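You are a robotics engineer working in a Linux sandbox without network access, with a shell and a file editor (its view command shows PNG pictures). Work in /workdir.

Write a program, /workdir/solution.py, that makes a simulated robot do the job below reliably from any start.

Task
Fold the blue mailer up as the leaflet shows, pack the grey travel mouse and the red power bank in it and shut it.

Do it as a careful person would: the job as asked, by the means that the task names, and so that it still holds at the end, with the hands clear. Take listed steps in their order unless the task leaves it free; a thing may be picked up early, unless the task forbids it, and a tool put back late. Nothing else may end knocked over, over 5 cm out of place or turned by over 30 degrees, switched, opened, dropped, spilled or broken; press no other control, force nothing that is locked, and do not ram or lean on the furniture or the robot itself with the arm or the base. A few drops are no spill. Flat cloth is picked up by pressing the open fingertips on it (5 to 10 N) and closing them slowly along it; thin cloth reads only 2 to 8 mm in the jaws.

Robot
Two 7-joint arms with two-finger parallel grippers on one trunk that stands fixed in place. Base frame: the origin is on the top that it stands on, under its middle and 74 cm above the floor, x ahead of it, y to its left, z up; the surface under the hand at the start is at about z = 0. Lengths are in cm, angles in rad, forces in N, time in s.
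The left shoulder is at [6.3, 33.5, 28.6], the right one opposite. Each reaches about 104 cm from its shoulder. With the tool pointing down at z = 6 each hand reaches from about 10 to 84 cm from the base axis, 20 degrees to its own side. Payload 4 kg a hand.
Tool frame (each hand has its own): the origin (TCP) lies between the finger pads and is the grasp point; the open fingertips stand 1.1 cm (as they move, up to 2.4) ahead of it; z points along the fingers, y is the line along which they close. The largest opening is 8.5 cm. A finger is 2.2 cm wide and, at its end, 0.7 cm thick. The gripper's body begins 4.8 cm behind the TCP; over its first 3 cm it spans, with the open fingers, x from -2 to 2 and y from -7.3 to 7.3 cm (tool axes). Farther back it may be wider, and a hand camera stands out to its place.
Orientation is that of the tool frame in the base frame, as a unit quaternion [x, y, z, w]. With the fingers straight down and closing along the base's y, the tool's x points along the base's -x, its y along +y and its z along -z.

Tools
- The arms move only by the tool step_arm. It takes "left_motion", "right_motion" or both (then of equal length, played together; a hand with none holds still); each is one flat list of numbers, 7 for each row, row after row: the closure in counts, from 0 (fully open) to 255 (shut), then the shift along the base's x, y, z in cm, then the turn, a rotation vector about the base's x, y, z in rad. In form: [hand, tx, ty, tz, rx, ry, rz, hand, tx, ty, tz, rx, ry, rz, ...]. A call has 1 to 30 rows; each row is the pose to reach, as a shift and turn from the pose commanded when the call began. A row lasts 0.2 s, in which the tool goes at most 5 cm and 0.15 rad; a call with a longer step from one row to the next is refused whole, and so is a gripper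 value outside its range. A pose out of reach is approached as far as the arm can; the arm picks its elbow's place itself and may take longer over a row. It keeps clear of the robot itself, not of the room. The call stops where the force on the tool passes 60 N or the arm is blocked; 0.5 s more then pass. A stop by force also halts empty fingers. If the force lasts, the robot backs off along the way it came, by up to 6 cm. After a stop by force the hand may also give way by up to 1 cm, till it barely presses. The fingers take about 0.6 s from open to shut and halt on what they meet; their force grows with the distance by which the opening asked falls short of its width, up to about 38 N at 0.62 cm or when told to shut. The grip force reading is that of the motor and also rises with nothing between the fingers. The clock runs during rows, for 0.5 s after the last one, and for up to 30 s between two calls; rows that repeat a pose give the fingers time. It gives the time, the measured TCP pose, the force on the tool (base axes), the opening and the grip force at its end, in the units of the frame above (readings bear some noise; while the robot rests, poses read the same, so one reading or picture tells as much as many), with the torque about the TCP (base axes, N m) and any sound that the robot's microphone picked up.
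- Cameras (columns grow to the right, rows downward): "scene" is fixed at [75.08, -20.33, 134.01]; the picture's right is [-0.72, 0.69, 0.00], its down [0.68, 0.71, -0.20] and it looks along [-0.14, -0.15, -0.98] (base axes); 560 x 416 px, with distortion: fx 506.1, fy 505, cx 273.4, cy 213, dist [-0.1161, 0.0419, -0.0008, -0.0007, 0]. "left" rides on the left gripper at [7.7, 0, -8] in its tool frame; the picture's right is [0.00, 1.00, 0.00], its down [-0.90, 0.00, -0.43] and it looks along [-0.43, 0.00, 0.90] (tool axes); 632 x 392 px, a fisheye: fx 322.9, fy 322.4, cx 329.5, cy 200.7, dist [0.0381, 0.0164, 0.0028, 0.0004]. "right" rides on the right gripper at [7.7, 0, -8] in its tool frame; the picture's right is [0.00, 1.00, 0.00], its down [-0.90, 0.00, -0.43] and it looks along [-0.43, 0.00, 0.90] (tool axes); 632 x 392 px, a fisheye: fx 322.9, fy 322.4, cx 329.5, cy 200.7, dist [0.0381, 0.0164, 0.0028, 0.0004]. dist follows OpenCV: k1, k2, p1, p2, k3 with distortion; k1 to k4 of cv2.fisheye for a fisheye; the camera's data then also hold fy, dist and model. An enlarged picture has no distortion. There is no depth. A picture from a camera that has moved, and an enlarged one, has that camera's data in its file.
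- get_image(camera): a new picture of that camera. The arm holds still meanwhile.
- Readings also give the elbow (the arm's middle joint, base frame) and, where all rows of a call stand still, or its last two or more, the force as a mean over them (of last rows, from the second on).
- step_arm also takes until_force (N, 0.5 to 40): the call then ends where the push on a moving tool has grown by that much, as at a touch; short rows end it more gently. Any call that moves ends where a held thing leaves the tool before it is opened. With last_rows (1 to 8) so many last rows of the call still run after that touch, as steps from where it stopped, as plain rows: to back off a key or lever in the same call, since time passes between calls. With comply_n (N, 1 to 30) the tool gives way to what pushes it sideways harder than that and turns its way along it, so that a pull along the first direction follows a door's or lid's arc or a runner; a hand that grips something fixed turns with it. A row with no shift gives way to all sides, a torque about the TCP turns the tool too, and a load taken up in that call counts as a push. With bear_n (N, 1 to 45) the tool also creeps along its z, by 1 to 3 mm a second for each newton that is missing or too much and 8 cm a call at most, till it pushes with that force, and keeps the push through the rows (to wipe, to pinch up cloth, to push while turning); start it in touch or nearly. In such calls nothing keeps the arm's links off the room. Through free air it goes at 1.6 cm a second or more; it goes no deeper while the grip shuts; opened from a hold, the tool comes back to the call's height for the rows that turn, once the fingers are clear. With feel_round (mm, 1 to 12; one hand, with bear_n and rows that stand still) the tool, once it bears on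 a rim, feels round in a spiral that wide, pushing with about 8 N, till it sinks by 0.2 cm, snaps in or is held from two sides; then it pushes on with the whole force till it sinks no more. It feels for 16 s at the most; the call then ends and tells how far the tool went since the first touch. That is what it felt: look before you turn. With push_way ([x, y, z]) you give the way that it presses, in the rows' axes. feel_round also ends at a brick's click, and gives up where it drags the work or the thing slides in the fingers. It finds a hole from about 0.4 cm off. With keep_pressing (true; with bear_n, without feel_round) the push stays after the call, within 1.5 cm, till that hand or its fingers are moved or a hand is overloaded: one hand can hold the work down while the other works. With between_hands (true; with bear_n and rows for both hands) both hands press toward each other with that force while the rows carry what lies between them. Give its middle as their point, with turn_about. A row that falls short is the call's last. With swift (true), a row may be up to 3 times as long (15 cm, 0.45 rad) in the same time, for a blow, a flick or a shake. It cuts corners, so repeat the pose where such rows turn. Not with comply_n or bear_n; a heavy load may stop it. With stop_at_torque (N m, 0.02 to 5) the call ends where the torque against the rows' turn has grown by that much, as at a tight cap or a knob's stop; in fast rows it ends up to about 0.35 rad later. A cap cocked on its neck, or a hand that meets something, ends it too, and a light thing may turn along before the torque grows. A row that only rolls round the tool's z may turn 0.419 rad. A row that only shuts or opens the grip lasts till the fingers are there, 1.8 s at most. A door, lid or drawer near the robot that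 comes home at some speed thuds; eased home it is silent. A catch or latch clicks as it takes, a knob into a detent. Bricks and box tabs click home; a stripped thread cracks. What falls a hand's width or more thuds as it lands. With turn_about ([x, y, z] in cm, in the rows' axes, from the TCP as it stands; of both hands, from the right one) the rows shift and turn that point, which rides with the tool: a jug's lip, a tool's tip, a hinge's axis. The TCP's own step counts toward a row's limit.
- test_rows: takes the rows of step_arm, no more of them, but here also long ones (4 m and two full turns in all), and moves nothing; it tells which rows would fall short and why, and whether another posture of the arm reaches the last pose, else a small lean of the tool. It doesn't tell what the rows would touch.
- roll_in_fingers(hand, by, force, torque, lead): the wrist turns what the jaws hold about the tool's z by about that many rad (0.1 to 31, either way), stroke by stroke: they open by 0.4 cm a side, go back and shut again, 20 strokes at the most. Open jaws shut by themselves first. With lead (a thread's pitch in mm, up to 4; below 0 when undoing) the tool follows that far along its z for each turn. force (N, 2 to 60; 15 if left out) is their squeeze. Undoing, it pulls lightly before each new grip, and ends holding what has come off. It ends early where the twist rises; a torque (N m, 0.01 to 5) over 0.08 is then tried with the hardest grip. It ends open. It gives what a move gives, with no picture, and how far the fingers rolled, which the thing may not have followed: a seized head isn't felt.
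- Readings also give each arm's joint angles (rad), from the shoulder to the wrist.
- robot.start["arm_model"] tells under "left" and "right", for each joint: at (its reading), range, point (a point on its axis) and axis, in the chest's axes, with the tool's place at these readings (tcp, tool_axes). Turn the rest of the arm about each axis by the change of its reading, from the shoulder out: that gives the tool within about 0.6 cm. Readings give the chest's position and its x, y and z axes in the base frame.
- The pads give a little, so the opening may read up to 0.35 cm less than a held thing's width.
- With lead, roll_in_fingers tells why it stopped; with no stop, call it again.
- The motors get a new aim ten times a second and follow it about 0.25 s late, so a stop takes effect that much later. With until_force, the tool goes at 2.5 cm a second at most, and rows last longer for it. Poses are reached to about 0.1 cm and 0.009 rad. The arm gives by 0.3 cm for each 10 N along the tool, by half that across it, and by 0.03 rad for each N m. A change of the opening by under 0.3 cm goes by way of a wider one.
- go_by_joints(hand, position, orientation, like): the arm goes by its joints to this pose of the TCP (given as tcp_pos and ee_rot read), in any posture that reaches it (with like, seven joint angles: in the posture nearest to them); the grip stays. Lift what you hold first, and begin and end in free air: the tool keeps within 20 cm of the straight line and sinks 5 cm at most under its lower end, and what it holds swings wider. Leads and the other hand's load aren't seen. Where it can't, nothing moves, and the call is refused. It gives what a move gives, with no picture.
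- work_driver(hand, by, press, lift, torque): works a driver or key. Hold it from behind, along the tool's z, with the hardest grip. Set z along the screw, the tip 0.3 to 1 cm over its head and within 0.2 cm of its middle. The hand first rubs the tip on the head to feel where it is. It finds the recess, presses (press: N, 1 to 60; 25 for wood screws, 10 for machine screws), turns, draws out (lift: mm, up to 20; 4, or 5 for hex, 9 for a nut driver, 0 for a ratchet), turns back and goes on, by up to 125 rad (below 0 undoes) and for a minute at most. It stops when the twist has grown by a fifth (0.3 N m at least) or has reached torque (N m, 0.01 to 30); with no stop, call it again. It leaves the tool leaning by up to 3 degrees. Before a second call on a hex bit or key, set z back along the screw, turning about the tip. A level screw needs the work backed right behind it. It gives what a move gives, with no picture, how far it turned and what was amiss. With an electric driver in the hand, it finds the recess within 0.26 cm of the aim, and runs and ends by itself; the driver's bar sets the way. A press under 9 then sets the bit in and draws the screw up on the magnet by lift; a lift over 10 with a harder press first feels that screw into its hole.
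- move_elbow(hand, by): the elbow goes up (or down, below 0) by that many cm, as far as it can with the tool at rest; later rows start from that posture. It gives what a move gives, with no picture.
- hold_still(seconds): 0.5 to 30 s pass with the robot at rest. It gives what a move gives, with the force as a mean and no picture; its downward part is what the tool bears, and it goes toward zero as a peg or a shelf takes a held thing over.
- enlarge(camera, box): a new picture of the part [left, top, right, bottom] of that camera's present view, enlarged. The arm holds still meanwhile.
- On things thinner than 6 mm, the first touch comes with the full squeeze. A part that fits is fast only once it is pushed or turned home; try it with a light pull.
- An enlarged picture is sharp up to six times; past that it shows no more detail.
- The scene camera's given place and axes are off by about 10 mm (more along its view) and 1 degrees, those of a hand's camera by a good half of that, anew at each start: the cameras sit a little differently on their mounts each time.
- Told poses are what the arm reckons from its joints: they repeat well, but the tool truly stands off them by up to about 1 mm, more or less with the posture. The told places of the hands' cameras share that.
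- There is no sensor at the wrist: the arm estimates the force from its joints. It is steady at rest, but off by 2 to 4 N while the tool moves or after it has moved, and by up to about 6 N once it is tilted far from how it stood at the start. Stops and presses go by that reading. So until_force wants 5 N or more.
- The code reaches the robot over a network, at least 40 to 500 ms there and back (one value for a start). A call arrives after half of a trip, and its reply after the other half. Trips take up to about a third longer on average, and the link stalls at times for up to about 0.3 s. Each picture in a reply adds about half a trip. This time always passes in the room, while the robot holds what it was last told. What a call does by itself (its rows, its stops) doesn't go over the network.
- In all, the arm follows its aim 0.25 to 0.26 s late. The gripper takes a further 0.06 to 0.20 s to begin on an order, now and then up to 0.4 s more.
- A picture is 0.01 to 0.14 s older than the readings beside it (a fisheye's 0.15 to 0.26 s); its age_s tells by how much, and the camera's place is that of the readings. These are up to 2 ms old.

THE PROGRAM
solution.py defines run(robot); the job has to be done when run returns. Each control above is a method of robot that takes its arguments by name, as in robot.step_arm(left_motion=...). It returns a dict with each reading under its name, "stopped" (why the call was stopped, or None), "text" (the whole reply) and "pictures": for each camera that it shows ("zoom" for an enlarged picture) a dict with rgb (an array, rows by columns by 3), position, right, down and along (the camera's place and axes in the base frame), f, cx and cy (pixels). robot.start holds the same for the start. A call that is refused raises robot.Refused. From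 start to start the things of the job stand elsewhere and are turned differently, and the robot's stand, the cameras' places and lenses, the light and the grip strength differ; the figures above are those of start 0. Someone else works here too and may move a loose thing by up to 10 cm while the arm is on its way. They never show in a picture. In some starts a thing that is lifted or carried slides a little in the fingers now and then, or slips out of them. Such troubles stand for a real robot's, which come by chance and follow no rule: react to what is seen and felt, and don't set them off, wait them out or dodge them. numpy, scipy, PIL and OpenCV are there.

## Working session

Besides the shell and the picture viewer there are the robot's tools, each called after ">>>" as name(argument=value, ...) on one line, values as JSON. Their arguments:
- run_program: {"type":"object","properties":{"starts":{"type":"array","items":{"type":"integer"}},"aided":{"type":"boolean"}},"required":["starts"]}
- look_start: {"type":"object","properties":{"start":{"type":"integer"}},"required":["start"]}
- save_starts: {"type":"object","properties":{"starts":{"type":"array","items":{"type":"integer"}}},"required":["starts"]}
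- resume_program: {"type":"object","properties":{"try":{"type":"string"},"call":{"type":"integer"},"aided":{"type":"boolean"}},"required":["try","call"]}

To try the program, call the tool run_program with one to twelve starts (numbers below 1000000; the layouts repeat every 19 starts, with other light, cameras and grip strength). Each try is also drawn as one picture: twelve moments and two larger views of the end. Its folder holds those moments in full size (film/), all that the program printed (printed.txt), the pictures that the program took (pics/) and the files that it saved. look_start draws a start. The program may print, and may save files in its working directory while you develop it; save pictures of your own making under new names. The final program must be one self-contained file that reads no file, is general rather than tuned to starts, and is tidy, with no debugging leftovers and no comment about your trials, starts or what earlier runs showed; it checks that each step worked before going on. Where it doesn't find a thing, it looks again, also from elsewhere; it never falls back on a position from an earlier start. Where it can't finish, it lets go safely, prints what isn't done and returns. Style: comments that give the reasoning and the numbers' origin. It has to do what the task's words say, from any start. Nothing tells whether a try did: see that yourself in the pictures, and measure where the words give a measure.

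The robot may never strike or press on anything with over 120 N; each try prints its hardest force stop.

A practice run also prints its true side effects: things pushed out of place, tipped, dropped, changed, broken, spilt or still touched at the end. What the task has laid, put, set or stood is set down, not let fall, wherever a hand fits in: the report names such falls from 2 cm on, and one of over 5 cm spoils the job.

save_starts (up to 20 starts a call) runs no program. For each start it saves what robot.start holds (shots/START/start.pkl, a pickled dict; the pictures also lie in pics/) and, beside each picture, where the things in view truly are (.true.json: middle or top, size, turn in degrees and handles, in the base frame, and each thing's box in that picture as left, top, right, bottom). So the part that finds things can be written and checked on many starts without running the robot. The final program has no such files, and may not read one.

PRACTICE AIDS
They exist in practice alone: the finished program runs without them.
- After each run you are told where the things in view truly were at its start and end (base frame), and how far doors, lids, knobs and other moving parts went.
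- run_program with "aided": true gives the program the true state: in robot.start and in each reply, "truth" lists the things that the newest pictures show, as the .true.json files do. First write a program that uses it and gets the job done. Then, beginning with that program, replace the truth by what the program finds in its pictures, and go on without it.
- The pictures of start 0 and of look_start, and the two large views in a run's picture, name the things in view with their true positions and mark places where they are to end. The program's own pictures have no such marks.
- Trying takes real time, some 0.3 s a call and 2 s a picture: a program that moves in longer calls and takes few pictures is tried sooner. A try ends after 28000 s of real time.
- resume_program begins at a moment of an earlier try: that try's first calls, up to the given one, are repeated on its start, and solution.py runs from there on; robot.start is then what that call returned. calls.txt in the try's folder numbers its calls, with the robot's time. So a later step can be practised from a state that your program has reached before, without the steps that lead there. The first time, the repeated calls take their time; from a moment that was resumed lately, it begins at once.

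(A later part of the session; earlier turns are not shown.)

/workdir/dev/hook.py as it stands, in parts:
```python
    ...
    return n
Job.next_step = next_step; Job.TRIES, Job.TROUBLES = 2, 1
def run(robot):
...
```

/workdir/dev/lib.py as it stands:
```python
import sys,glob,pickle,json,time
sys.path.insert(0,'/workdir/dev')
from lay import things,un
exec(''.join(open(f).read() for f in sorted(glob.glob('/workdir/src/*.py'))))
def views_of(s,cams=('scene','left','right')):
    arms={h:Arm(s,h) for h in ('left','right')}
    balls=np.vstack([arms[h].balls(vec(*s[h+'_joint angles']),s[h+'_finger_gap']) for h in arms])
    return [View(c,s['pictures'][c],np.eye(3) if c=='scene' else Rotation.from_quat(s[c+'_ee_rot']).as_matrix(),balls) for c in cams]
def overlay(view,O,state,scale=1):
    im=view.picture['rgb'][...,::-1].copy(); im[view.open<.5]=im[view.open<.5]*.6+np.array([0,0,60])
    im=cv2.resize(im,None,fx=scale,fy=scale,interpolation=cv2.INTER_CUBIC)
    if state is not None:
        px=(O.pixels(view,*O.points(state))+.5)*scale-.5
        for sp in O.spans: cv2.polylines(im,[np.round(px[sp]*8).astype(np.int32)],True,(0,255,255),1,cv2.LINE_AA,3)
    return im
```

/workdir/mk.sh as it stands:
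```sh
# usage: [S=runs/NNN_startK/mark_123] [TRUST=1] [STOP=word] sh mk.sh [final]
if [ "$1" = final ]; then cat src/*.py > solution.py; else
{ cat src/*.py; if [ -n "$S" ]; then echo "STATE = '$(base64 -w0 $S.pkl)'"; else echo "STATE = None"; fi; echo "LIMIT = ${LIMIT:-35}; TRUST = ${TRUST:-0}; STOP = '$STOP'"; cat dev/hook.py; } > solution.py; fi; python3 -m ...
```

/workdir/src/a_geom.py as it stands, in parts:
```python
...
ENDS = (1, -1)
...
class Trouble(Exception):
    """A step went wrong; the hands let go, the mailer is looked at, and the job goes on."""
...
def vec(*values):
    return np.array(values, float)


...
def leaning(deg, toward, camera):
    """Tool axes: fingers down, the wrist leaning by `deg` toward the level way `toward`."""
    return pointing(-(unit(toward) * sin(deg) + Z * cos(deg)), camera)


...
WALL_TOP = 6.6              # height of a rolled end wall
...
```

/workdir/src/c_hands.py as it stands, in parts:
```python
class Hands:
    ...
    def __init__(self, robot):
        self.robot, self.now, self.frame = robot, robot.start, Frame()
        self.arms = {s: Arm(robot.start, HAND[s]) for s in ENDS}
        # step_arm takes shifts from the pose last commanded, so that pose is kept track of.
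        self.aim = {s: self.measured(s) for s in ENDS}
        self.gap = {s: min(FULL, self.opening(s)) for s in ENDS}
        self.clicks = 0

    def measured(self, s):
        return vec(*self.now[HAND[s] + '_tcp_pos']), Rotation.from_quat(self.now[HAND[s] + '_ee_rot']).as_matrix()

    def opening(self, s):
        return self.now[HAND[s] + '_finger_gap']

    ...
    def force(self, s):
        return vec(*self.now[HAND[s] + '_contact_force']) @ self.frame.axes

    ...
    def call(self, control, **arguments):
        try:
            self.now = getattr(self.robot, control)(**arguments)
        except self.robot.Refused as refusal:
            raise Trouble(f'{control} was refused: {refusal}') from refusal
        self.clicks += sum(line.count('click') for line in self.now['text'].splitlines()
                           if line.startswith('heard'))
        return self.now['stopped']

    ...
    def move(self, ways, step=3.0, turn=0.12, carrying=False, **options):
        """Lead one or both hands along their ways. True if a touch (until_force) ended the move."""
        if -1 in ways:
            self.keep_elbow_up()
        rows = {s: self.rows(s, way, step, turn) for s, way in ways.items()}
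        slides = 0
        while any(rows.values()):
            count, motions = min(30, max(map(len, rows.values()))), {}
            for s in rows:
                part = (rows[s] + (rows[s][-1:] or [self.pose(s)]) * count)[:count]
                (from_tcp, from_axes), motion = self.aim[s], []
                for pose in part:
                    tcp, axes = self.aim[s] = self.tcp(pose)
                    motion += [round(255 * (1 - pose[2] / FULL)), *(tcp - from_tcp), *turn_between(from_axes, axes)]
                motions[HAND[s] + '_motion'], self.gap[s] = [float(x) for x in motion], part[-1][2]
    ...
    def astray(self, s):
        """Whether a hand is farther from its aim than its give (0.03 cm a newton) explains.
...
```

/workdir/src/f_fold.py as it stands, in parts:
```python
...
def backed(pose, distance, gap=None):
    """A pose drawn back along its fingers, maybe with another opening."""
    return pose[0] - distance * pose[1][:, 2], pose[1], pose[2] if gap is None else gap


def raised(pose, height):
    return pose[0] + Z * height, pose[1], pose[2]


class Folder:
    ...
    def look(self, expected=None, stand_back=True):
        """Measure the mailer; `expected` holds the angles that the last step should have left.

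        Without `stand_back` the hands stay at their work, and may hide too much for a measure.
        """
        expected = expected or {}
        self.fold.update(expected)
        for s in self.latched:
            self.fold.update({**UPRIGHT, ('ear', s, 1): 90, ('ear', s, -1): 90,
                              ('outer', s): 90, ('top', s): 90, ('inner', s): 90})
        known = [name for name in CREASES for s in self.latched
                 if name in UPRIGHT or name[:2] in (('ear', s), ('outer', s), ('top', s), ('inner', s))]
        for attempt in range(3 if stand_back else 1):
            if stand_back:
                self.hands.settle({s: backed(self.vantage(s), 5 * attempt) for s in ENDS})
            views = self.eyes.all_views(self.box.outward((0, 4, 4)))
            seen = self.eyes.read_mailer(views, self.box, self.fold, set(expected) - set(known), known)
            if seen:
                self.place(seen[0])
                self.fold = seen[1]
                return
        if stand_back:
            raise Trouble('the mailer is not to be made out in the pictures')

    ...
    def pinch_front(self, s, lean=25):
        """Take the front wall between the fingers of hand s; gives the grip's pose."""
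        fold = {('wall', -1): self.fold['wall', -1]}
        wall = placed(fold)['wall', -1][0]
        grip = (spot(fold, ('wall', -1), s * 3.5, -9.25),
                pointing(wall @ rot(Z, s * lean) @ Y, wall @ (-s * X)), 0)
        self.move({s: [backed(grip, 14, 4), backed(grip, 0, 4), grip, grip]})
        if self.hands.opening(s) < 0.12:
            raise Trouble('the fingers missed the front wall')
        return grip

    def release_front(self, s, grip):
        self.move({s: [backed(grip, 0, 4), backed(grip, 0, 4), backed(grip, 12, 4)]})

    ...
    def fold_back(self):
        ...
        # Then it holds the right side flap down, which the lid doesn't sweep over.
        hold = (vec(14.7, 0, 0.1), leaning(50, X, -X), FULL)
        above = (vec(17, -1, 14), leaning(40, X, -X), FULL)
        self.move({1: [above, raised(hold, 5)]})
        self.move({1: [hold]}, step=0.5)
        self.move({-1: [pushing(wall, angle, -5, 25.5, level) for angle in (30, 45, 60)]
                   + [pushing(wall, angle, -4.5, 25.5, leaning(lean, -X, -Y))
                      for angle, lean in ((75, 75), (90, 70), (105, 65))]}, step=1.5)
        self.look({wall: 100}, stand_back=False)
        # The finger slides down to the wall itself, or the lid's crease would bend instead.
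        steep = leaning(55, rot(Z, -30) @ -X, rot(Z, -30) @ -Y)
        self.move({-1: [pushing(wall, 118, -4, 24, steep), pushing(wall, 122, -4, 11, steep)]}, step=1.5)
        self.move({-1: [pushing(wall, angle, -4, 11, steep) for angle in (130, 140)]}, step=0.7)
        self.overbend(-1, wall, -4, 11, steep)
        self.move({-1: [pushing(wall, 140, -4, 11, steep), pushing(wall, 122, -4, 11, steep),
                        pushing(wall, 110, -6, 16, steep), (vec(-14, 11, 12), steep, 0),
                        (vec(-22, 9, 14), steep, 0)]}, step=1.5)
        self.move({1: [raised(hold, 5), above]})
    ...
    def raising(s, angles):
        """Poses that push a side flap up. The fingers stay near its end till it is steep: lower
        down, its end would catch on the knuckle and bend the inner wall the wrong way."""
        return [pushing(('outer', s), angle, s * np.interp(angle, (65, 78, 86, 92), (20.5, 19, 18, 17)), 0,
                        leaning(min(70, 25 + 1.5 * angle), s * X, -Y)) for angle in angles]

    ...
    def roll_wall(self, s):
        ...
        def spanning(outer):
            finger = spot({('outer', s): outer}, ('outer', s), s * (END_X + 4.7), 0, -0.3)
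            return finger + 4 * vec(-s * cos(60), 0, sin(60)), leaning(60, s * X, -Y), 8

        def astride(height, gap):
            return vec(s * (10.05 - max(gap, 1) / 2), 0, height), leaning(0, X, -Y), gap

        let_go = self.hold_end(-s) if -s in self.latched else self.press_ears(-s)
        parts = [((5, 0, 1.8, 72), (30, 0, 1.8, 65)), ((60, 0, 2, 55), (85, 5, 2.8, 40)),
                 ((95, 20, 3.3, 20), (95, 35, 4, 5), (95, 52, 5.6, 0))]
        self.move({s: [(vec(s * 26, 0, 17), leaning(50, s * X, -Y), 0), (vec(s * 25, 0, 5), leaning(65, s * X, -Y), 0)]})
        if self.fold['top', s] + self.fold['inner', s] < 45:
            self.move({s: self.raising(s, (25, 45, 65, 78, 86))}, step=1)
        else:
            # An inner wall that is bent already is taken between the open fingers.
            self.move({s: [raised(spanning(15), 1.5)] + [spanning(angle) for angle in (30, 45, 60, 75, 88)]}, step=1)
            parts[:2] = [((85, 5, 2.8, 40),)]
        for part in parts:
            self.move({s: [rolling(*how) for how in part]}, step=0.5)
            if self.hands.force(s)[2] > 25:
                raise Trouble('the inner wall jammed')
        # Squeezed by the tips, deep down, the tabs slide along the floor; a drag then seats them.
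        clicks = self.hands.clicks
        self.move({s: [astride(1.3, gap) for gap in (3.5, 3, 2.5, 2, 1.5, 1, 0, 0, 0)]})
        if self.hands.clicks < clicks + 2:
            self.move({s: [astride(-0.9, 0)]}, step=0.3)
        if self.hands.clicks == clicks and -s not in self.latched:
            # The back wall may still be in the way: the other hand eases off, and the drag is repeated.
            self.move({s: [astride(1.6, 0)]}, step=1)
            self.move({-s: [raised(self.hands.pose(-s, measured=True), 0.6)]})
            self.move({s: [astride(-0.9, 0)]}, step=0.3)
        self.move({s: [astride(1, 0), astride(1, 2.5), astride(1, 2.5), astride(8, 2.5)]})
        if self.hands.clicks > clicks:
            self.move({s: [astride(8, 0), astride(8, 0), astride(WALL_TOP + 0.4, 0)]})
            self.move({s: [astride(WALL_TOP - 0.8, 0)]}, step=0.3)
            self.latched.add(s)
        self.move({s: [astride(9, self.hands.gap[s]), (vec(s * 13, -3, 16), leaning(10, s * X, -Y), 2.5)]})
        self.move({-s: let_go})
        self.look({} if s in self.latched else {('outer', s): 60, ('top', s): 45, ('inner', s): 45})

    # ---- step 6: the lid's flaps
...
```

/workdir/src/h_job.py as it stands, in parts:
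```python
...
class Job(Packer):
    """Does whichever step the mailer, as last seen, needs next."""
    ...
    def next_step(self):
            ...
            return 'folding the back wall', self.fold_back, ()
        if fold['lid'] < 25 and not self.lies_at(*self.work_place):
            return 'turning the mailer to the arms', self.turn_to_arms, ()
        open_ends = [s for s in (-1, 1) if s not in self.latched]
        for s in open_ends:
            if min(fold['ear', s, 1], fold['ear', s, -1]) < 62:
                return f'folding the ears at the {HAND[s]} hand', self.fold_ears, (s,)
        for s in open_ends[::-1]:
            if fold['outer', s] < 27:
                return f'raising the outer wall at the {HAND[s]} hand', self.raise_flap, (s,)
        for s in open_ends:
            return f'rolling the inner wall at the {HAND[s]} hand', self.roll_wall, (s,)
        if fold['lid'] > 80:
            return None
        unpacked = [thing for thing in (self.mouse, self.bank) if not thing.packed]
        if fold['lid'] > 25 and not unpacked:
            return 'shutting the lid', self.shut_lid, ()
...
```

```bash
cd /workdir; cat src/b_arm.py; cat src/e_sight.py; sed -n 1,75p src/a_geom.py; cat dev/mock.py; nproc
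```

```text
# ------------------------------------------------------------------------------ the arms

FULL = 8.5      # the gripper's widest opening
WRIST = 31.0    # from the TCP back to the last bending joint, as in the arm's model


def tip_ahead(gap):
    """How far the fingertips stand ahead of the TCP: 1.1 open, 2.4 shut, on 5.7 cm links."""
    return min(2.4, math.sqrt(5.7 ** 2 - (gap / 2 - 0.5) ** 2) - 3.19)


def hand_balls(gap):
    """Balls (x, y, z, radius) in the tool frame that cover the gripper and its camera."""
    tip, side = tip_ahead(gap), gap / 2
    knuckle = vec(0, 4.6 + 1.2 * gap / FULL, -6.2 - 3 * gap / FULL)
    root = vec(0, side + 1.7, tip - 5.0)
    finger = [(0, side + 0.5, tip - back, 1.1) for back in (0.9, 2.2, 3.5)]
    finger += [(*(root + (knuckle - root) * t), 1.6) for t in (0, 0.5, 1)]
    balls = finger + [(x, -y, z, r) for x, y, z, r in finger]
    balls += [(0, 0, -6.8, 2.6), (7.6, 0, -10.2, 2.6), (5.5, 2, -15, 2.4), (5.5, -2, -15, 2.4),
              (-3.4, 0, -10.2, 2.2)]
    return np.array(balls + [(0, 0, -back, 4.3) for back in np.arange(12.5, WRIST + 2, 3.2)])


def distance(balls, points):
    return (np.linalg.norm(balls[:, None, :3] - points, axis=2) - balls[:, 3:]).min()


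class Arm:
    """One arm's kinematics, from the model that the robot tells at the start."""

    def __init__(self, start, hand):
        model, chest = start['arm_model'][hand], vec(*start['chest position'])
        self.at, self.limits = vec(*model['at']), np.array(model['range'])
        self.points = np.array(model['point']) + chest
        self.axes = np.array([unit(axis) for axis in model['axis']])
        self.tcp = vec(*model['tcp']) + chest
        self.tool = Rotation.from_matrix(np.array(model['tool_axes']).T).as_matrix()
        self.shoulder = self.points[1]

    def forward(self, angles):
        """TCP, tool axes, and a point and the axis of each joint."""
        bends = Rotation.from_rotvec(self.axes * (angles - self.at)[:, None]).as_matrix()
        turn, shift, points, axes = np.eye(3), np.zeros(3), [], []
        for point, axis, bend in zip(self.points, self.axes, bends):
            points.append(turn @ point + shift)
            axes.append(turn @ axis)
            turn, shift = turn @ bend, shift + turn @ (point - bend @ point)
        return turn @ self.tcp + shift, turn @ self.tool, np.array(points), np.array(axes)

    @staticmethod
    def swivel(points):
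        """How far (rad) the elbow is swung from straight up, about the shoulder-wrist line."""
        line = unit(points[5] - points[1])
        up, elbow = unit(Z - line * line[2]), points[3] - points[1]
        return math.atan2(elbow @ np.cross(up, line), elbow @ up)

    def room(self, angles):
        """Degrees left to the nearest end of a joint."""
        return math.degrees(np.minimum(angles - self.limits[:, 0], self.limits[:, 1] - angles).min())

    def solve(self, tcp, tool, swivel, angles):
        """The joint angles for a pose that lie nearest to `angles`, or None (damped Newton)."""
        for _ in range(40):
            here, axes_here, points, axes = self.forward(angles)
            swing = self.swivel(points)
            error = np.r_[(tcp - here) / 30, turn_between(axes_here, tool),
                          0.3 * (math.radians(swivel) - swing)]
            if np.abs(error).max() < 2e-3:
                return angles
            slope = np.zeros((7, 7))
            slope[:3], slope[3:6] = np.cross(axes, here - points).T / 30, axes.T
            for i in range(4):
                moved = points.copy()
                moved[i + 1:] += 1e-4 * np.cross(axes[i], points[i + 1:] - points[i])
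                slope[6, i] = 0.3 * (self.swivel(moved) - swing) / 1e-4
            change = slope.T @ np.linalg.solve(slope @ slope.T + 1e-4 * np.eye(7), error)
            angles = angles + change * min(1, 0.4 / np.abs(change).max())
            angles[3] = max(angles[3], 0.05)
        return None

    def posture(self, tcp, tool, swivel):
        """Joint angles for a pose with the elbow up, of the two wrist flips the freer; or None."""
        wrist = tcp - WRIST * tool[:, 2] - self.shoulder
        heading = math.atan2(wrist[1], wrist[0]) * self.axes[0][2]
        for bend in (1.2, -0.6):
            angles = self.solve(tcp, tool, swivel, vec(heading, 0.7, 0, 1.2, 0, bend, 0))
            if angles is not None:
                flipped = angles + vec(0, 0, 0, 0, math.pi, -2 * angles[5], math.pi)
                return max((wrapped(a, 2 * math.pi) for a in (angles, flipped)),
                           key=lambda a: min(self.room(a), 20) - abs(a[4]))
        return None

    def balls(self, angles, gap):
        """Balls (x, y, z, radius) in the base frame that cover the arm and its hand."""
        tcp, tool, points, _ = self.forward(angles)
        hand = hand_balls(gap)
        hand[:, :3] = hand[:, :3] @ tool.T + tcp
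        links = [np.linspace(points[a], points[b], 12) for a, b in ((1, 3), (3, 5))]
        return np.vstack([hand, np.c_[np.vstack(links), np.full(24, 6.0)]])


class Eyes:
    """Takes pictures, and keeps what is known of the cameras' mounting errors."""

    def __init__(self, robot, hands):
        self.robot, self.hands, self.outline = robot, hands, Outline()
        self.fixes = {camera: np.zeros(6) for camera in ('scene', 'left', 'right')}
        self.overview = self.view('scene', robot.start['pictures']['scene'])

    def view(self, camera, picture):
        mount = np.eye(3) if camera == 'scene' else self.hands.measured(1 if camera == 'left' else -1)[1]
        view = View(camera, picture, mount, self.hands.balls())
        view.remount(self.fixes[camera])
        return view

    def take(self, camera):
        return self.view(camera, self.robot.get_image(camera=camera)['pictures'][camera])

    def close_up(self, middle, half):
        """The scene camera's picture of what lies within `half` cm of a point."""
        self.overview.remount(self.fixes['scene'])
        corners = self.overview.project(middle + half * np.array([X, -X, Y, -Y]))
        size = self.overview.rgb.shape[1::-1]
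        low, high = np.clip(corners.min(0), 0, size), np.clip(corners.max(0), 0, size)
        if (high - low).min() < 40:
            return self.take('scene')
        box = [int(x) for x in (*low, *high)]
        return self.view('scene', self.robot.enlarge(camera='scene', box=box)['pictures']['zoom'])

    def all_views(self, middle, half=32):
        # The scene comes first: a hand camera's picture lags, and the arm has by then come to rest.
        return [self.close_up(middle, half), self.take('left'), self.take('right')]

    def read_mailer(self, views, box, fold, doubtful, known):
        """The mailer's place and crease angles, or None if no shape of it explains the views.

        `fold` is what is expected. The `doubtful` creases may be anywhere, the `known` ones are
        held by the box itself, those that were never bent stay flat, and the rest may have crept.
        """
        outline = self.outline
        state = np.r_[box.origin[:2], box.yaw, [fold[name] for name in CREASES]]
        spread = np.r_[5, 5, 10, [0 if name in known else 10 if name in doubtful or abs(fold[name]) > 8 else 2
                                  for name in CREASES]]
        steps = np.where(spread == 10, 8.0, 0.0)
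        steps[:3] = 2, 2, 4

        def cover(trial):
            # A crease that the views don't show stays as expected: a pixel for each degree off.
            return outline.cover(views, trial) - np.abs(trial - expected)[3:].sum()

        expected = state
        for thorough in (False, True):
            if thorough:
                # Someone may have moved it, or a crease may have given way.
                doubtful = [name for name in CREASES if name not in known]
                starts = [state + np.r_[dx, dy, turn, np.zeros(len(CREASES))] for dx in range(-12, 13, 6)
                          for dy in range(-12, 13, 6) for turn in (-40, -20, 0, 20, 40)]
                state = max(starts, key=cover)
            state = climb(cover, state, steps[:3], 2)[0]
            for name in [name for name in CREASES if name in doubtful]:
                i = 3 + CREASES.index(name)
                state = max([state] + [np.r_[state[:i], angle, state[i + 1:]] for angle in range(0, 121, 10)],
                            key=cover)
            state = climb(cover, state, steps, 3)[0]
            state, tally = outline.fit(views, state, spread, self.fixes)
            in_view, fitting = tally.sum(0)
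            if fitting > max(60, 0.72 * in_view):
                return Frame(state[:2], state[2]), dict(zip(CREASES, state[3:]))
        return None


"""Fold the blue mailer as its leaflet shows, pack the mouse and the power bank, shut it.

Lengths are in cm and angles in degrees, unless they go to the robot. Most ways are laid out
in the mailer's own frame: the origin lies on the table under the middle of its floor, x runs
along its long side, y toward the lid. The left hand works at the end s = +1 (x > 0), the
right hand at the end s = -1. e = -1 stands for the front wall, e = +1 for the back wall.
"""
import math
import re

import cv2
import numpy as np
from scipy.spatial.transform import Rotation

X, Y, Z = np.eye(3)
ENDS = (1, -1)
HAND = {1: 'left', -1: 'right'}


class Trouble(Exception):
    """A step went wrong; the hands let go, the mailer is looked at, and the job goes on."""


# ------------------------------------------------------------------------------ geometry

def vec(*values):
    return np.array(values, float)


def unit(v):
    return np.asarray(v, float) / np.linalg.norm(v)


def sin(deg):
    return math.sin(math.radians(deg))


def cos(deg):
    return math.cos(math.radians(deg))


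def bearing(v):
    return math.degrees(math.atan2(v[1], v[0]))


def wrapped(deg, period=360):
    return (deg + period / 2) % period - period / 2


def rot(axis, deg):
    """The matrix of a turn about a unit axis."""
    x, y, z = axis
    cross = np.array([[0, -z, y], [z, 0, -x], [-y, x, 0]])
    return np.eye(3) + sin(deg) * cross + (1 - cos(deg)) * cross @ cross


def turn_between(first, second):
    """The rotation vector (rad) that leads from one orientation to another."""
    return Rotation.from_matrix(second @ first.T).as_rotvec()


def pointing(along, camera):
    """Tool axes: the fingers point along `along`, the hand's camera stands toward `camera`."""
    z = unit(along)
    x = unit(camera - z * (z @ camera))
    return np.column_stack([x, np.cross(z, x), z])


def leaning(deg, toward, camera):
    """Tool axes: fingers down, the wrist leaning by `deg` toward the level way `toward`."""
    return pointing(-(unit(toward) * sin(deg) + Z * cos(deg)), camera)


class Frame:
    """A place on the table with a heading."""
# kinematic dry run: joint room along every move, for given swivels
from lib import *
VERB=len(sys.argv)<4
class Mock:
    class Refused(Exception): pass
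    def __init__(s,start):
        s.start=start; s.arms={h:Arm(start,h) for h in ('left','right')}; s.q={h:vec(*start[h+'_joint angles']) for h in s.arms}
        s.p={h:s.arms[h].forward(s.q[h])[:2] for h in s.arms}; s.g={h:8.5 for h in s.arms}; s.worst={}; s.trace=[]
    def reply(s):
        r={'stopped':None,'text':'heard: click, click'}
        for h in s.arms:
            r.update({h+'_tcp_pos':s.p[h][0],h+'_ee_rot':Rotation.from_matrix(s.p[h][1]).as_quat(),h+'_finger_gap':max(s.g[h],.9),h+'_joint angles':s.q[h],h+'_contact_force':[0,0,0]})
        return r
    def track(s,h):
        a=s.arms[h]; sw=math.degrees(a.swivel(a.forward(s.q[h])[2])); best=None
        for w in (sw,sw-4,sw+4):
            q=a.solve(*s.p[h],w,s.q[h].copy())
            if q is not None:
                v=min(a.room(q),20)-.02*abs(w)-.01*np.degrees(np.abs(q-s.q[h]).max())
                if best is None or v>best[0]: best=(v,q,w)
        if best is None: room,q,w=-99,s.q[h],sw
        else: _,q,w=best; room=a.room(q)
        s.q[h]=q; s.trace.append((h,q.copy(),s.g[h]))
        if room<s.worst.get(h,(999,))[0]: s.worst[h]=(room,np.degrees(q).round().astype(int).tolist(),round(w),sys._getframe(4).f_lineno if False else s.line)
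    def step_arm(s,**k):
        f=sys._getframe(1)
        while f.f_code.co_name in ('call','move','settle'): f=f.f_back
        s.line='%s:%d'%(f.f_code.co_name,f.f_lineno-f.f_code.co_firstlineno)
        for h in s.arms:
            if h+'_motion' in k:
                p,R=s.p[h]; last=np.zeros(7)
                for row in np.reshape(k[h+'_motion'],(-1,7)):
                    assert np.linalg.norm(row[1:4]-last[1:4])<5 and np.linalg.norm(Rotation.from_rotvec(row[4:]).__mul__(Rotation.from_rotvec(last[4:]).inv()).as_rotvec())<.15,s.line
                    last=row; s.p[h]=(p+row[1:4],Rotation.from_rotvec(row[4:]).as_matrix()@R); s.g[h]=8.5*(1-row[0]/255); s.track(h)
        return s.reply()
    def go_by_joints(s,hand,position,orientation,like):
        if VERB: print('    jump',hand,np.degrees(s.q[hand]).round(),'->',np.degrees(like).round())
        s.p[hand]=(vec(*position),Rotation.from_quat(orientation).as_matrix()); s.q[hand]=vec(*like); return s.reply()
    def move_elbow(s,hand,by): return s.reply()
def dry(k,upto=99):
    st=pickle.load(open('/workdir/shots/%d/start.pkl'%k,'rb')); T=things(k); m=Mock(st); j=Job(m)
    j.place(Frame(T['blue mailer']['centre'],T['blue mailer']['yaw'])); j.table=Frame(vec(1,1,0)*32.2/2**.5,135)
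    def look(expected=None,stand_back=True):
        j.fold.update(expected or {})
        if stand_back: j.hands.settle({s:j.vantage(s) for s in ENDS})
    j.look=look
    for s in ENDS: j.hands.travel(s,j.rolled_vantage(s,-55))
    j.move({s:[j.rolled_vantage(s,35)] for s in ENDS})
    what='survey'
    for i in range(upto):
        if VERB or any(w[0]<12 for w in m.worst.values()): print(k,what[:34],*['%s %.0f %s s%d %s'%(h[0],*w) for h,w in m.worst.items() if w[0]<12])
        m.worst={}
        n=j.next_step()
        if not n: break
        what=n[0]; n[1](*n[2])
    return m,j
if __name__=='__main__':
    for k in sys.argv[2:]: dry(int(k),int(sys.argv[1]))
2
```

```bash
cd /workdir; cat > dev/ed.py <<'E'
def sub(path,*pairs):
    t=open(path).read()
    for a,b in pairs:
        assert t.count(a)==1,(t.count(a),a)
        t=t.replace(a,b)
    open(path,'w').write(t)
E
cat > /tmp/e1.py <<'E'
import sys; sys.path.insert(0,'/workdir/dev')
from ed import sub
sub('src/c_hands.py',
("""        slides = 0
""","""        resumed = 0
"""),
("""            for s in ENDS:
                if stopped or (s in rows and ('bear_n' in options or self.astray(s))):
                    self.aim[s] = self.measured(s)
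            if not stopped:
                rows = {s: rows[s][count:] for s in rows}
                continue
            row = re.search(r'row (\\d+)', stopped)
            done = min(count, int(row.group(1)) if row else count) - 1
            for s in rows:
                self.gap[s] = rows[s][min(done, len(rows[s]) - 1)][2] if rows[s] else self.gap[s]
            if 'left the tool' in stopped and not carrying and slides < 3:
                # Card that slides off a finger counts as a lost load; that does no harm.
                slides += 1
                rows = {s: self.rows(s, rows[s][done:] or rows[s][-1:], step, turn) for s in rows}
            elif 'until_force' in options and not re.search('blocked|limit|left the tool', stopped):
                return True
            else:
                raise Trouble(stopped.split(';')[0])
        return False
""","""            astray = [s for s in rows if self.astray(s)]
            for s in ENDS:
                if stopped or s in astray or (s in rows and 'bear_n' in options):
                    self.aim[s] = self.measured(s)
            # A row that is out of reach ends the call too, though that doesn't count as a stop.
            ended = stopped or astray and re.search('out of reach.*|$', self.now['text']).group()
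            if not ended:
                rows = {s: rows[s][count:] for s in rows}
                continue
            row = re.search(r'rows? (\\d+)', ended)
            done = min(count, int(row.group(1)) if row else count) - 1
            for s in rows:
                self.gap[s] = rows[s][min(done, len(rows[s]) - 1)][2] if rows[s] else self.gap[s]
            # Card that slides off a finger counts as a lost load; that does no harm.
            harmless = not stopped or ('left the tool' in stopped and not carrying)
            resumed += 1
            if not harmless or resumed > 4:
                raise Trouble(ended.split(';')[0])
            rows = {s: self.rows(s, rows[s][done + (not stopped):], step, turn) for s in rows}
"""),
('''"""Lead one or both hands along their ways. True if a touch (until_force) ended the move."""''','''"""Lead one or both hands along their ways."""'''),
("""        try:
            self.now = getattr(self.robot, control)(**arguments)
""","""        self.calls += 1
        try:
            self.now = getattr(self.robot, control)(**arguments)
"""),
("        self.clicks = 0\n","        self.clicks = self.calls = 0\n"),
)
sub('src/f_fold.py',
("""        self.move({s: [backed(grip, 14, 4), backed(grip, 0, 4), grip, grip]})
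        if self.hands.opening(s) < 0.12:
""","""        self.move({s: [raised(backed(grip, 6, 4), 6), backed(grip, 5, 4), backed(grip, 0, 4), grip, grip]})
        if not 0.12 < self.hands.opening(s) < 0.8:
"""),
("backed(grip, 0, 4), backed(grip, 12, 4)]})","backed(grip, 0, 4), backed(grip, 5, 4), raised(backed(grip, 6, 4), 6)]})"),
("        self.look({wall: 100}, stand_back=False)\n",""),
("""                 ((95, 20, 3.3, 20), (95, 35, 4, 5), (95, 52, 5.6, 0))]
        self.move({s: [(vec(s * 26, 0, 17), leaning(50, s * X, -Y), 0), (vec(s * 25, 0, 5), leaning(65, s * X, -Y), 0)]})
        if self.fold['top', s] + self.fold['inner', s] < 45:
            self.move({s: self.raising(s, (25, 45, 65, 78, 86))}, step=1)
        else:
            # An inner wall that is bent already is taken between the open fingers.
            self.move({s: [raised(spanning(15), 1.5)] + [spanning(angle) for angle in (30, 45, 60, 75, 88)]}, step=1)
""","""                 ((95, 20, 3.3, 20), (95, 35, 4, 5), (92, 52, 4.3, 0), (90, 65, 4.4, 0))]
        axes = leaning(50, s * X, -Y)
        if self.fold['top', s] + self.fold['inner', s] < 45:
            self.move({s: [(vec(s * 26, 0, 16), axes, 0), (vec(s * 26, 0, 1.2), axes, 0)]})
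            self.move({s: [(vec(s * 21.5, 0, 1.2), axes, 0)] + self.raising(s, (18, 30, 45, 65, 78, 86))}, step=1)
        else:
            # An inner wall that is bent already is taken between the open fingers.
            self.move({s: [(vec(s * 26, 0, 16), axes, 0), (vec(s * 25, 0, 5), leaning(65, s * X, -Y), 0)]})
            self.move({s: [raised(spanning(15), 1.5)] + [spanning(angle) for angle in (30, 45, 60, 75, 88)]}, step=1)
"""),
("""            if self.hands.force(s)[2] > 25:
""","""            if self.hands.force(s)[2] > 25 or self.hands.opening(s) > self.hands.gap[s] + 1:
"""),
("""for gap in (3.5, 3, 2.5, 2, 1.5, 1, 0, 0, 0)]})
""","""for gap in (2.9, 2.4, 1.9, 1.4, 0, 0, 0)]})
        if self.hands.opening(s) > 1.8:
            raise Trouble('the inner wall jammed')
"""),
("""        if self.hands.clicks > clicks:
            self.move({s: [astride(8, 0), astride(8, 0), astride(WALL_TOP + 0.4, 0)]})
            self.move({s: [astride(WALL_TOP - 0.8, 0)]}, step=0.3)
            self.latched.add(s)
        self.move({s: [astride(9, self.hands.gap[s]), (vec(s * 13, -3, 16), leaning(10, s * X, -Y), 2.5)]})
        self.move({-s: let_go})
        self.look({} if s in self.latched else {('outer', s): 60, ('top', s): 45, ('inner', s): 45})
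""","""        if self.hands.clicks == clicks:
            # Tabs may slip in without a sound. A wall that isn't held springs back to under 65 degrees.
            self.look({('outer', s): 80, ('top', s): 70, ('inner', s): 80}, stand_back=False)
        if self.hands.clicks > clicks or self.stands(s):
            self.move({s: [astride(8, 0), astride(8, 0), astride(WALL_TOP + 0.4, 0)]})
            self.move({s: [astride(WALL_TOP - 0.8, 0)]}, step=0.3)
        self.move({s: [astride(9, self.hands.gap[s]), (vec(s * 13, -3, 16), leaning(10, s * X, -Y), 2.5)]})
        self.move({-s: let_go})
        self.look({('outer', s): 90, ('top', s): 80, ('inner', s): 100})
        if self.stands(s):
            self.latched.add(s)

    def stands(self, s):
        \"\"\"Whether an end wall was seen upright, with its inner wall hanging down inside.\"\"\"
        return self.fold['outer', s] > 76 and self.fold['top', s] + self.fold['inner', s] > 150
"""),
("""('outer', s): 90, ('top', s): 90, ('inner', s): 90})""","""('outer', s): 90, ('top', s): 82, ('inner', s): 98})"""),
)
sub('src/h_job.py',("if fold['outer', s] < 27:","if fold['outer', s] < 18:"))
E
python3 /tmp/e1.py; grep -n "until_force\|UPRIGHT =" src/*.py; grep -n "LOOK\|STEP\|roll_wall\|press_ears" runs/056_start7/log.txt | sed -n '/rolling/,$p' | cut -c1-220 | head -60
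```

```text
src/a_geom.py:134:UPRIGHT = {('wall', -1): 90, ('wall', 1): 90}
105:STEP call 118 t257 elbow -17: rolling the inner wall at the right hand
106:  119 press_ears:11  |L 9.9,-0.0,7.1 F-1,1,1 g7.7 s14 r56
107:  120 press_ears:12 fw=66 bw=67 |L 9.8,-0.1,6.4 F-2,0,7 g8.0 s14 r56
108:  121 press_ears:13 rbe=85 row=31 fw=92 bw=90 |L 9.6,-0.0,4.8 F0,1,12 g2.0 s19 r47
109:  122 press_ears:15 row=25 |L 9.6,-0.1,4.7 F2,0,21 g2.0 s19 r48
110:LOOK 125 [[147, 143], [24, 16], [161, 146]] 0.6s err 0.08,0.12 y-0.1 rbe 92/86 lbe 93/85 lfe 84/79 low 37/42
111:  126 roll_wall:20 low=38 rfe=88 |R -24.9,0.1,5.1 F4,-0,1 g0.0 s6 r14
112:  127 roll_wall:22 lbe=89 low=85 llw=-3 lfe=89 |R -10.8,0.1,8.3 F1,0,1 g0.0 s3 r25
113:  128 roll_wall:28 low=90 lwt=12 liw=11 llw=-8 rbe=88 row=30 M-0.1,-0.1,0.4 y+0 t2 |R -9.7,0.1,7.3 F-4,1,4 g3.2 s3 r31
114:  129 roll_wall:28 lwt=69 liw=15 llw=-2 |R -8.2,0.1,5.5 F-0,1,6 g5.2 s6 r40
116:  131 roll_wall:28 liw=32 |R -8.0,-0.0,2.0 F-1,1,6 g5.8 s16 r31
117:  132 roll_wall:33 lwt=76 |R -9.3,-0.0,1.3 F6,0,4 g7.2 s16 r31
118:  133 roll_wall:35 lwt=92 liw=57 |R -9.3,-0.1,-0.4 F5,1,14 g7.2 s15 r30
119:  134 roll_wall:38  |R -8.9,0.0,1.7 F9,0,4 g5.9 s16 r31
120:  135 roll_wall:39  M-0.3,-0.1,0.2 y+1 t0 |L 9.4,0.1,4.6 F-3,-1,12 g2.0 s19 r48
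121:  136 roll_wall:40  M-0.4,-0.1,0.2 y+1 t0 |R -9.4,-0.1,-0.5 F1,1,15 g7.3 s15 r30
122:  137 roll_wall:41 lwt=84 liw=41 M-0.9,-0.1,1.5 y+1 t8 |R -8.8,0.0,8.0 F1,1,-0 g2.7 s17 r33
123:  138 roll_wall:46 low=51 lwt=54 liw=32 M-0.9,-0.2,1.9 y+1 t11 |R -13.0,-2.9,15.9 F1,-0,1 g2.4 s15 r47
124:  139 roll_wall:47 rfe=84 rbe=83 lfe=79 M-0.7,0.0,0.2 y+0 t0 |L 10.2,0.4,15.6 F-2,-1,0 g1.8 s19 r33
126:LOOK 143 [[159, 151], [187, 127], [170, 123]] 1.1s err 0.05,0.06 y-0.1 fw 102/92 bw 75/91 rbe 87/83 rfe 90/84 lbe 92/85 lwt 42/54 liw 44/32
127:STEP call 143 t313 elbow -17: rolling the inner wall at the right hand
128:  144 press_ears:11 fw=74 bw=75 |L 9.8,-0.0,6.1 F-0,0,0 g3.0 s17 r50
129:  145 press_ears:12 fw=82 bw=82 M-0.1,-0.4,0.2 y-1 t0 |L 9.7,-0.1,5.3 F-1,-1,6 g3.2 s17 r51
130:  146 press_ears:13 row=25 fw=90 bw=90 M-0.1,-0.4,0.2 y-1 t0 |L 9.7,0.1,4.7 F2,1,10 g2.0 s19 r47
131:  147 press_ears:15 row=10 M-0.1,-0.4,0.2 y-1 t0 |L 9.6,-0.0,4.3 F1,0,18 g2.3 s19 r48
132:LOOK 150 [[119, 117], [22, 13], [125, 120]] 0.7s err 0.08,0.07 y-0.6 rbe 91/83 rfe 95/86 lbe 92/85 liw 45/32
133:  151 roll_wall:20 low=48 |R -25.0,0.0,4.9 F3,1,1 g0.0 s15 r10
134:  152 roll_wall:25 lbe=89 low=83 lfe=89 |R -8.5,0.0,8.2 F-1,-1,-1 g8.0 s11 r32
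135:  153 roll_wall:28 low=88 lwt=61 |R -8.3,-0.0,5.1 F1,-0,1 g4.8 s13 r40
136:  154 roll_wall:28 lwt=76 liw=69 rfe=87 row=13 |R -8.1,-0.0,1.8 F-1,-0,5 g4.2 s22 r31
137:  155 roll_wall:33 lwt=70 liw=111 |R -9.6,-0.1,1.4 F2,-1,8 g1.0 s21 r30
138:  156 roll_wall:35 lwt=72 liw=108 |R -9.6,-0.2,0.3 F0,1,30 g1.0 s21 r30
139:  157 roll_wall:38  M-0.2,0.0,0.6 y-0 t3 |R -9.6,0.1,1.3 F1,1,-5 g1.0 s22 r30
140:  158 roll_wall:39 row=16 M-0.2,0.0,0.7 y-0 t3 |L 9.7,0.5,4.3 F-2,-2,12 g2.2 s19 r48
141:  159 roll_wall:40 lwt=76 liw=105 |R -9.6,-0.1,0.3 F-0,8,32 g0.9 s21 r30
142:  160 roll_wall:41  M-0.1,0.0,0.3 y-0 t1 |R -8.8,0.1,8.0 F2,-0,-1 g2.5 s22 r33
143:  161 roll_wall:46 rwt=1 M-0.1,0.0,0.3 y-0 t1 |R -13.1,-3.0,16.0 F1,1,-0 g2.5 s22 r47
144:  162 roll_wall:47 rfe=84 |L 10.0,0.4,15.7 F-1,-0,-0 g1.9 s20 r31
146:LOOK 166 [[180, 166], [185, 126], [183, 142]] 0.5s err 0.13,0.08 y-1.0 rbe 87/82 rfe 94/84 low 95/90 lwt 37/76 liw 45/103
147:STEP call 166 t355 elbow -15: raising the outer wall at the left hand
158:LOOK 179 [[171, 159], [203, 174], [218, 194]] 0.5s err 0.12,0.13 y-0.5 fw 81/89 rbe 88/83 rfe 94/86 lfe 85/90 low 95/90 lwt 39/78 liw 45/101
159:STEP call 179 t384 elbow -5: rolling the inner wall at the right hand
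```

```bash
cd /workdir; cat > /tmp/e1.py <<'E'
import sys; sys.path.insert(0,'/workdir/dev')
from ed import sub
sub('src/f_fold.py',
("""Whether an end wall was seen upright, with its inner wall hanging down inside.""","""Whether an end wall was seen to stay upright by itself."""),
(" > 76 and self.fold['top', s] + self.fold['inner', s] > 150"," > 76"),
("""        if self.stands(s):
            self.latched.add(s)
""","""        if self.stands(s):
            self.latched.add(s)
        else:
            self.fold.update({('top', s): 45, ('inner', s): 45})
"""),
("""        self.look({('outer', s): 90, ('top', s): 80, ('inner', s): 100})
""","""        self.look({('outer', s): 90, ('top', s): 80, ('inner', s): 100} if held
                  else {('outer', s): 60, ('top', s): 45, ('inner', s): 45})
"""),
("""        if self.hands.clicks > clicks or self.stands(s):
""","""        held = self.hands.clicks > clicks or self.stands(s)
        if held:
"""),
)
sub('dev/hook.py',("Job.TRIES, Job.TROUBLES = 2, 1","Job.TRIES, Job.TROUBLES = 3, 3"))
E
python3 /tmp/e1.py; LIMIT=36 sh mk.sh; cd dev; timeout 200 python3 mock.py 14 2 7 2>&1 | tail -30
```

```text
Traceback (most recent call last):
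  File "/workdir/dev/mock.py", line 58, in <module>
    for k in sys.argv[2:]: dry(int(k),int(sys.argv[1]))
                           ~~~^^^^^^^^^^^^^^^^^^^^^^^^^
  File "/workdir/dev/mock.py", line 55, in dry
    what=n[0]; n[1](*n[2])
               ~~~~^^^^^^^
  File "<string>", line 935, in fold_back
  File "<string>", line 833, in pinch_front
lib.Trouble: the fingers missed the front wall
```

```bash
cd /workdir/dev; sed -i 's/max(s.g\[h\],.9)/max(s.g[h],.6)/' mock.py; timeout 200 python3 mock.py 14 2 7 2>&1 | tail -30
```

```text
2 folding the back wall l 6 [54, 49, 17, 139, -157, 60, 167] s-12 fold_back:19 r 8 [-45, 79, -18, 69, -7, 109, 67] s-20 fold_back:13
2 folding the ears at the left hand l 9 [10, 45, -22, 136, -128, 37, 101] s16 fold_ears:13
2 creasing the tuck flap l 10 [-6, 46, -16, 135, -101, 71, 2] s12 crease_tuck:8
2 creasing the lid wing at the left  l -9 [27, 49, 12, 140, -114, 80, 184] s-8 crease_wing:11
Traceback (most recent call last):
  File "/workdir/dev/mock.py", line 58, in <module>
    for k in sys.argv[2:]: dry(int(k),int(sys.argv[1]))
                           ~~~^^^^^^^^^^^^^^^^^^^^^^^^^
  File "/workdir/dev/mock.py", line 55, in dry
    what=n[0]; n[1](*n[2])
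               ~~~~^^^^^^^
  File "<string>", line 1453, in pack
  File "<string>", line 1282, in locate
  File "<string>", line 663, in all_views
  File "<string>", line 653, in close_up
TypeError: unsupported operand type(s) for +: 'NoneType' and 'float'
```

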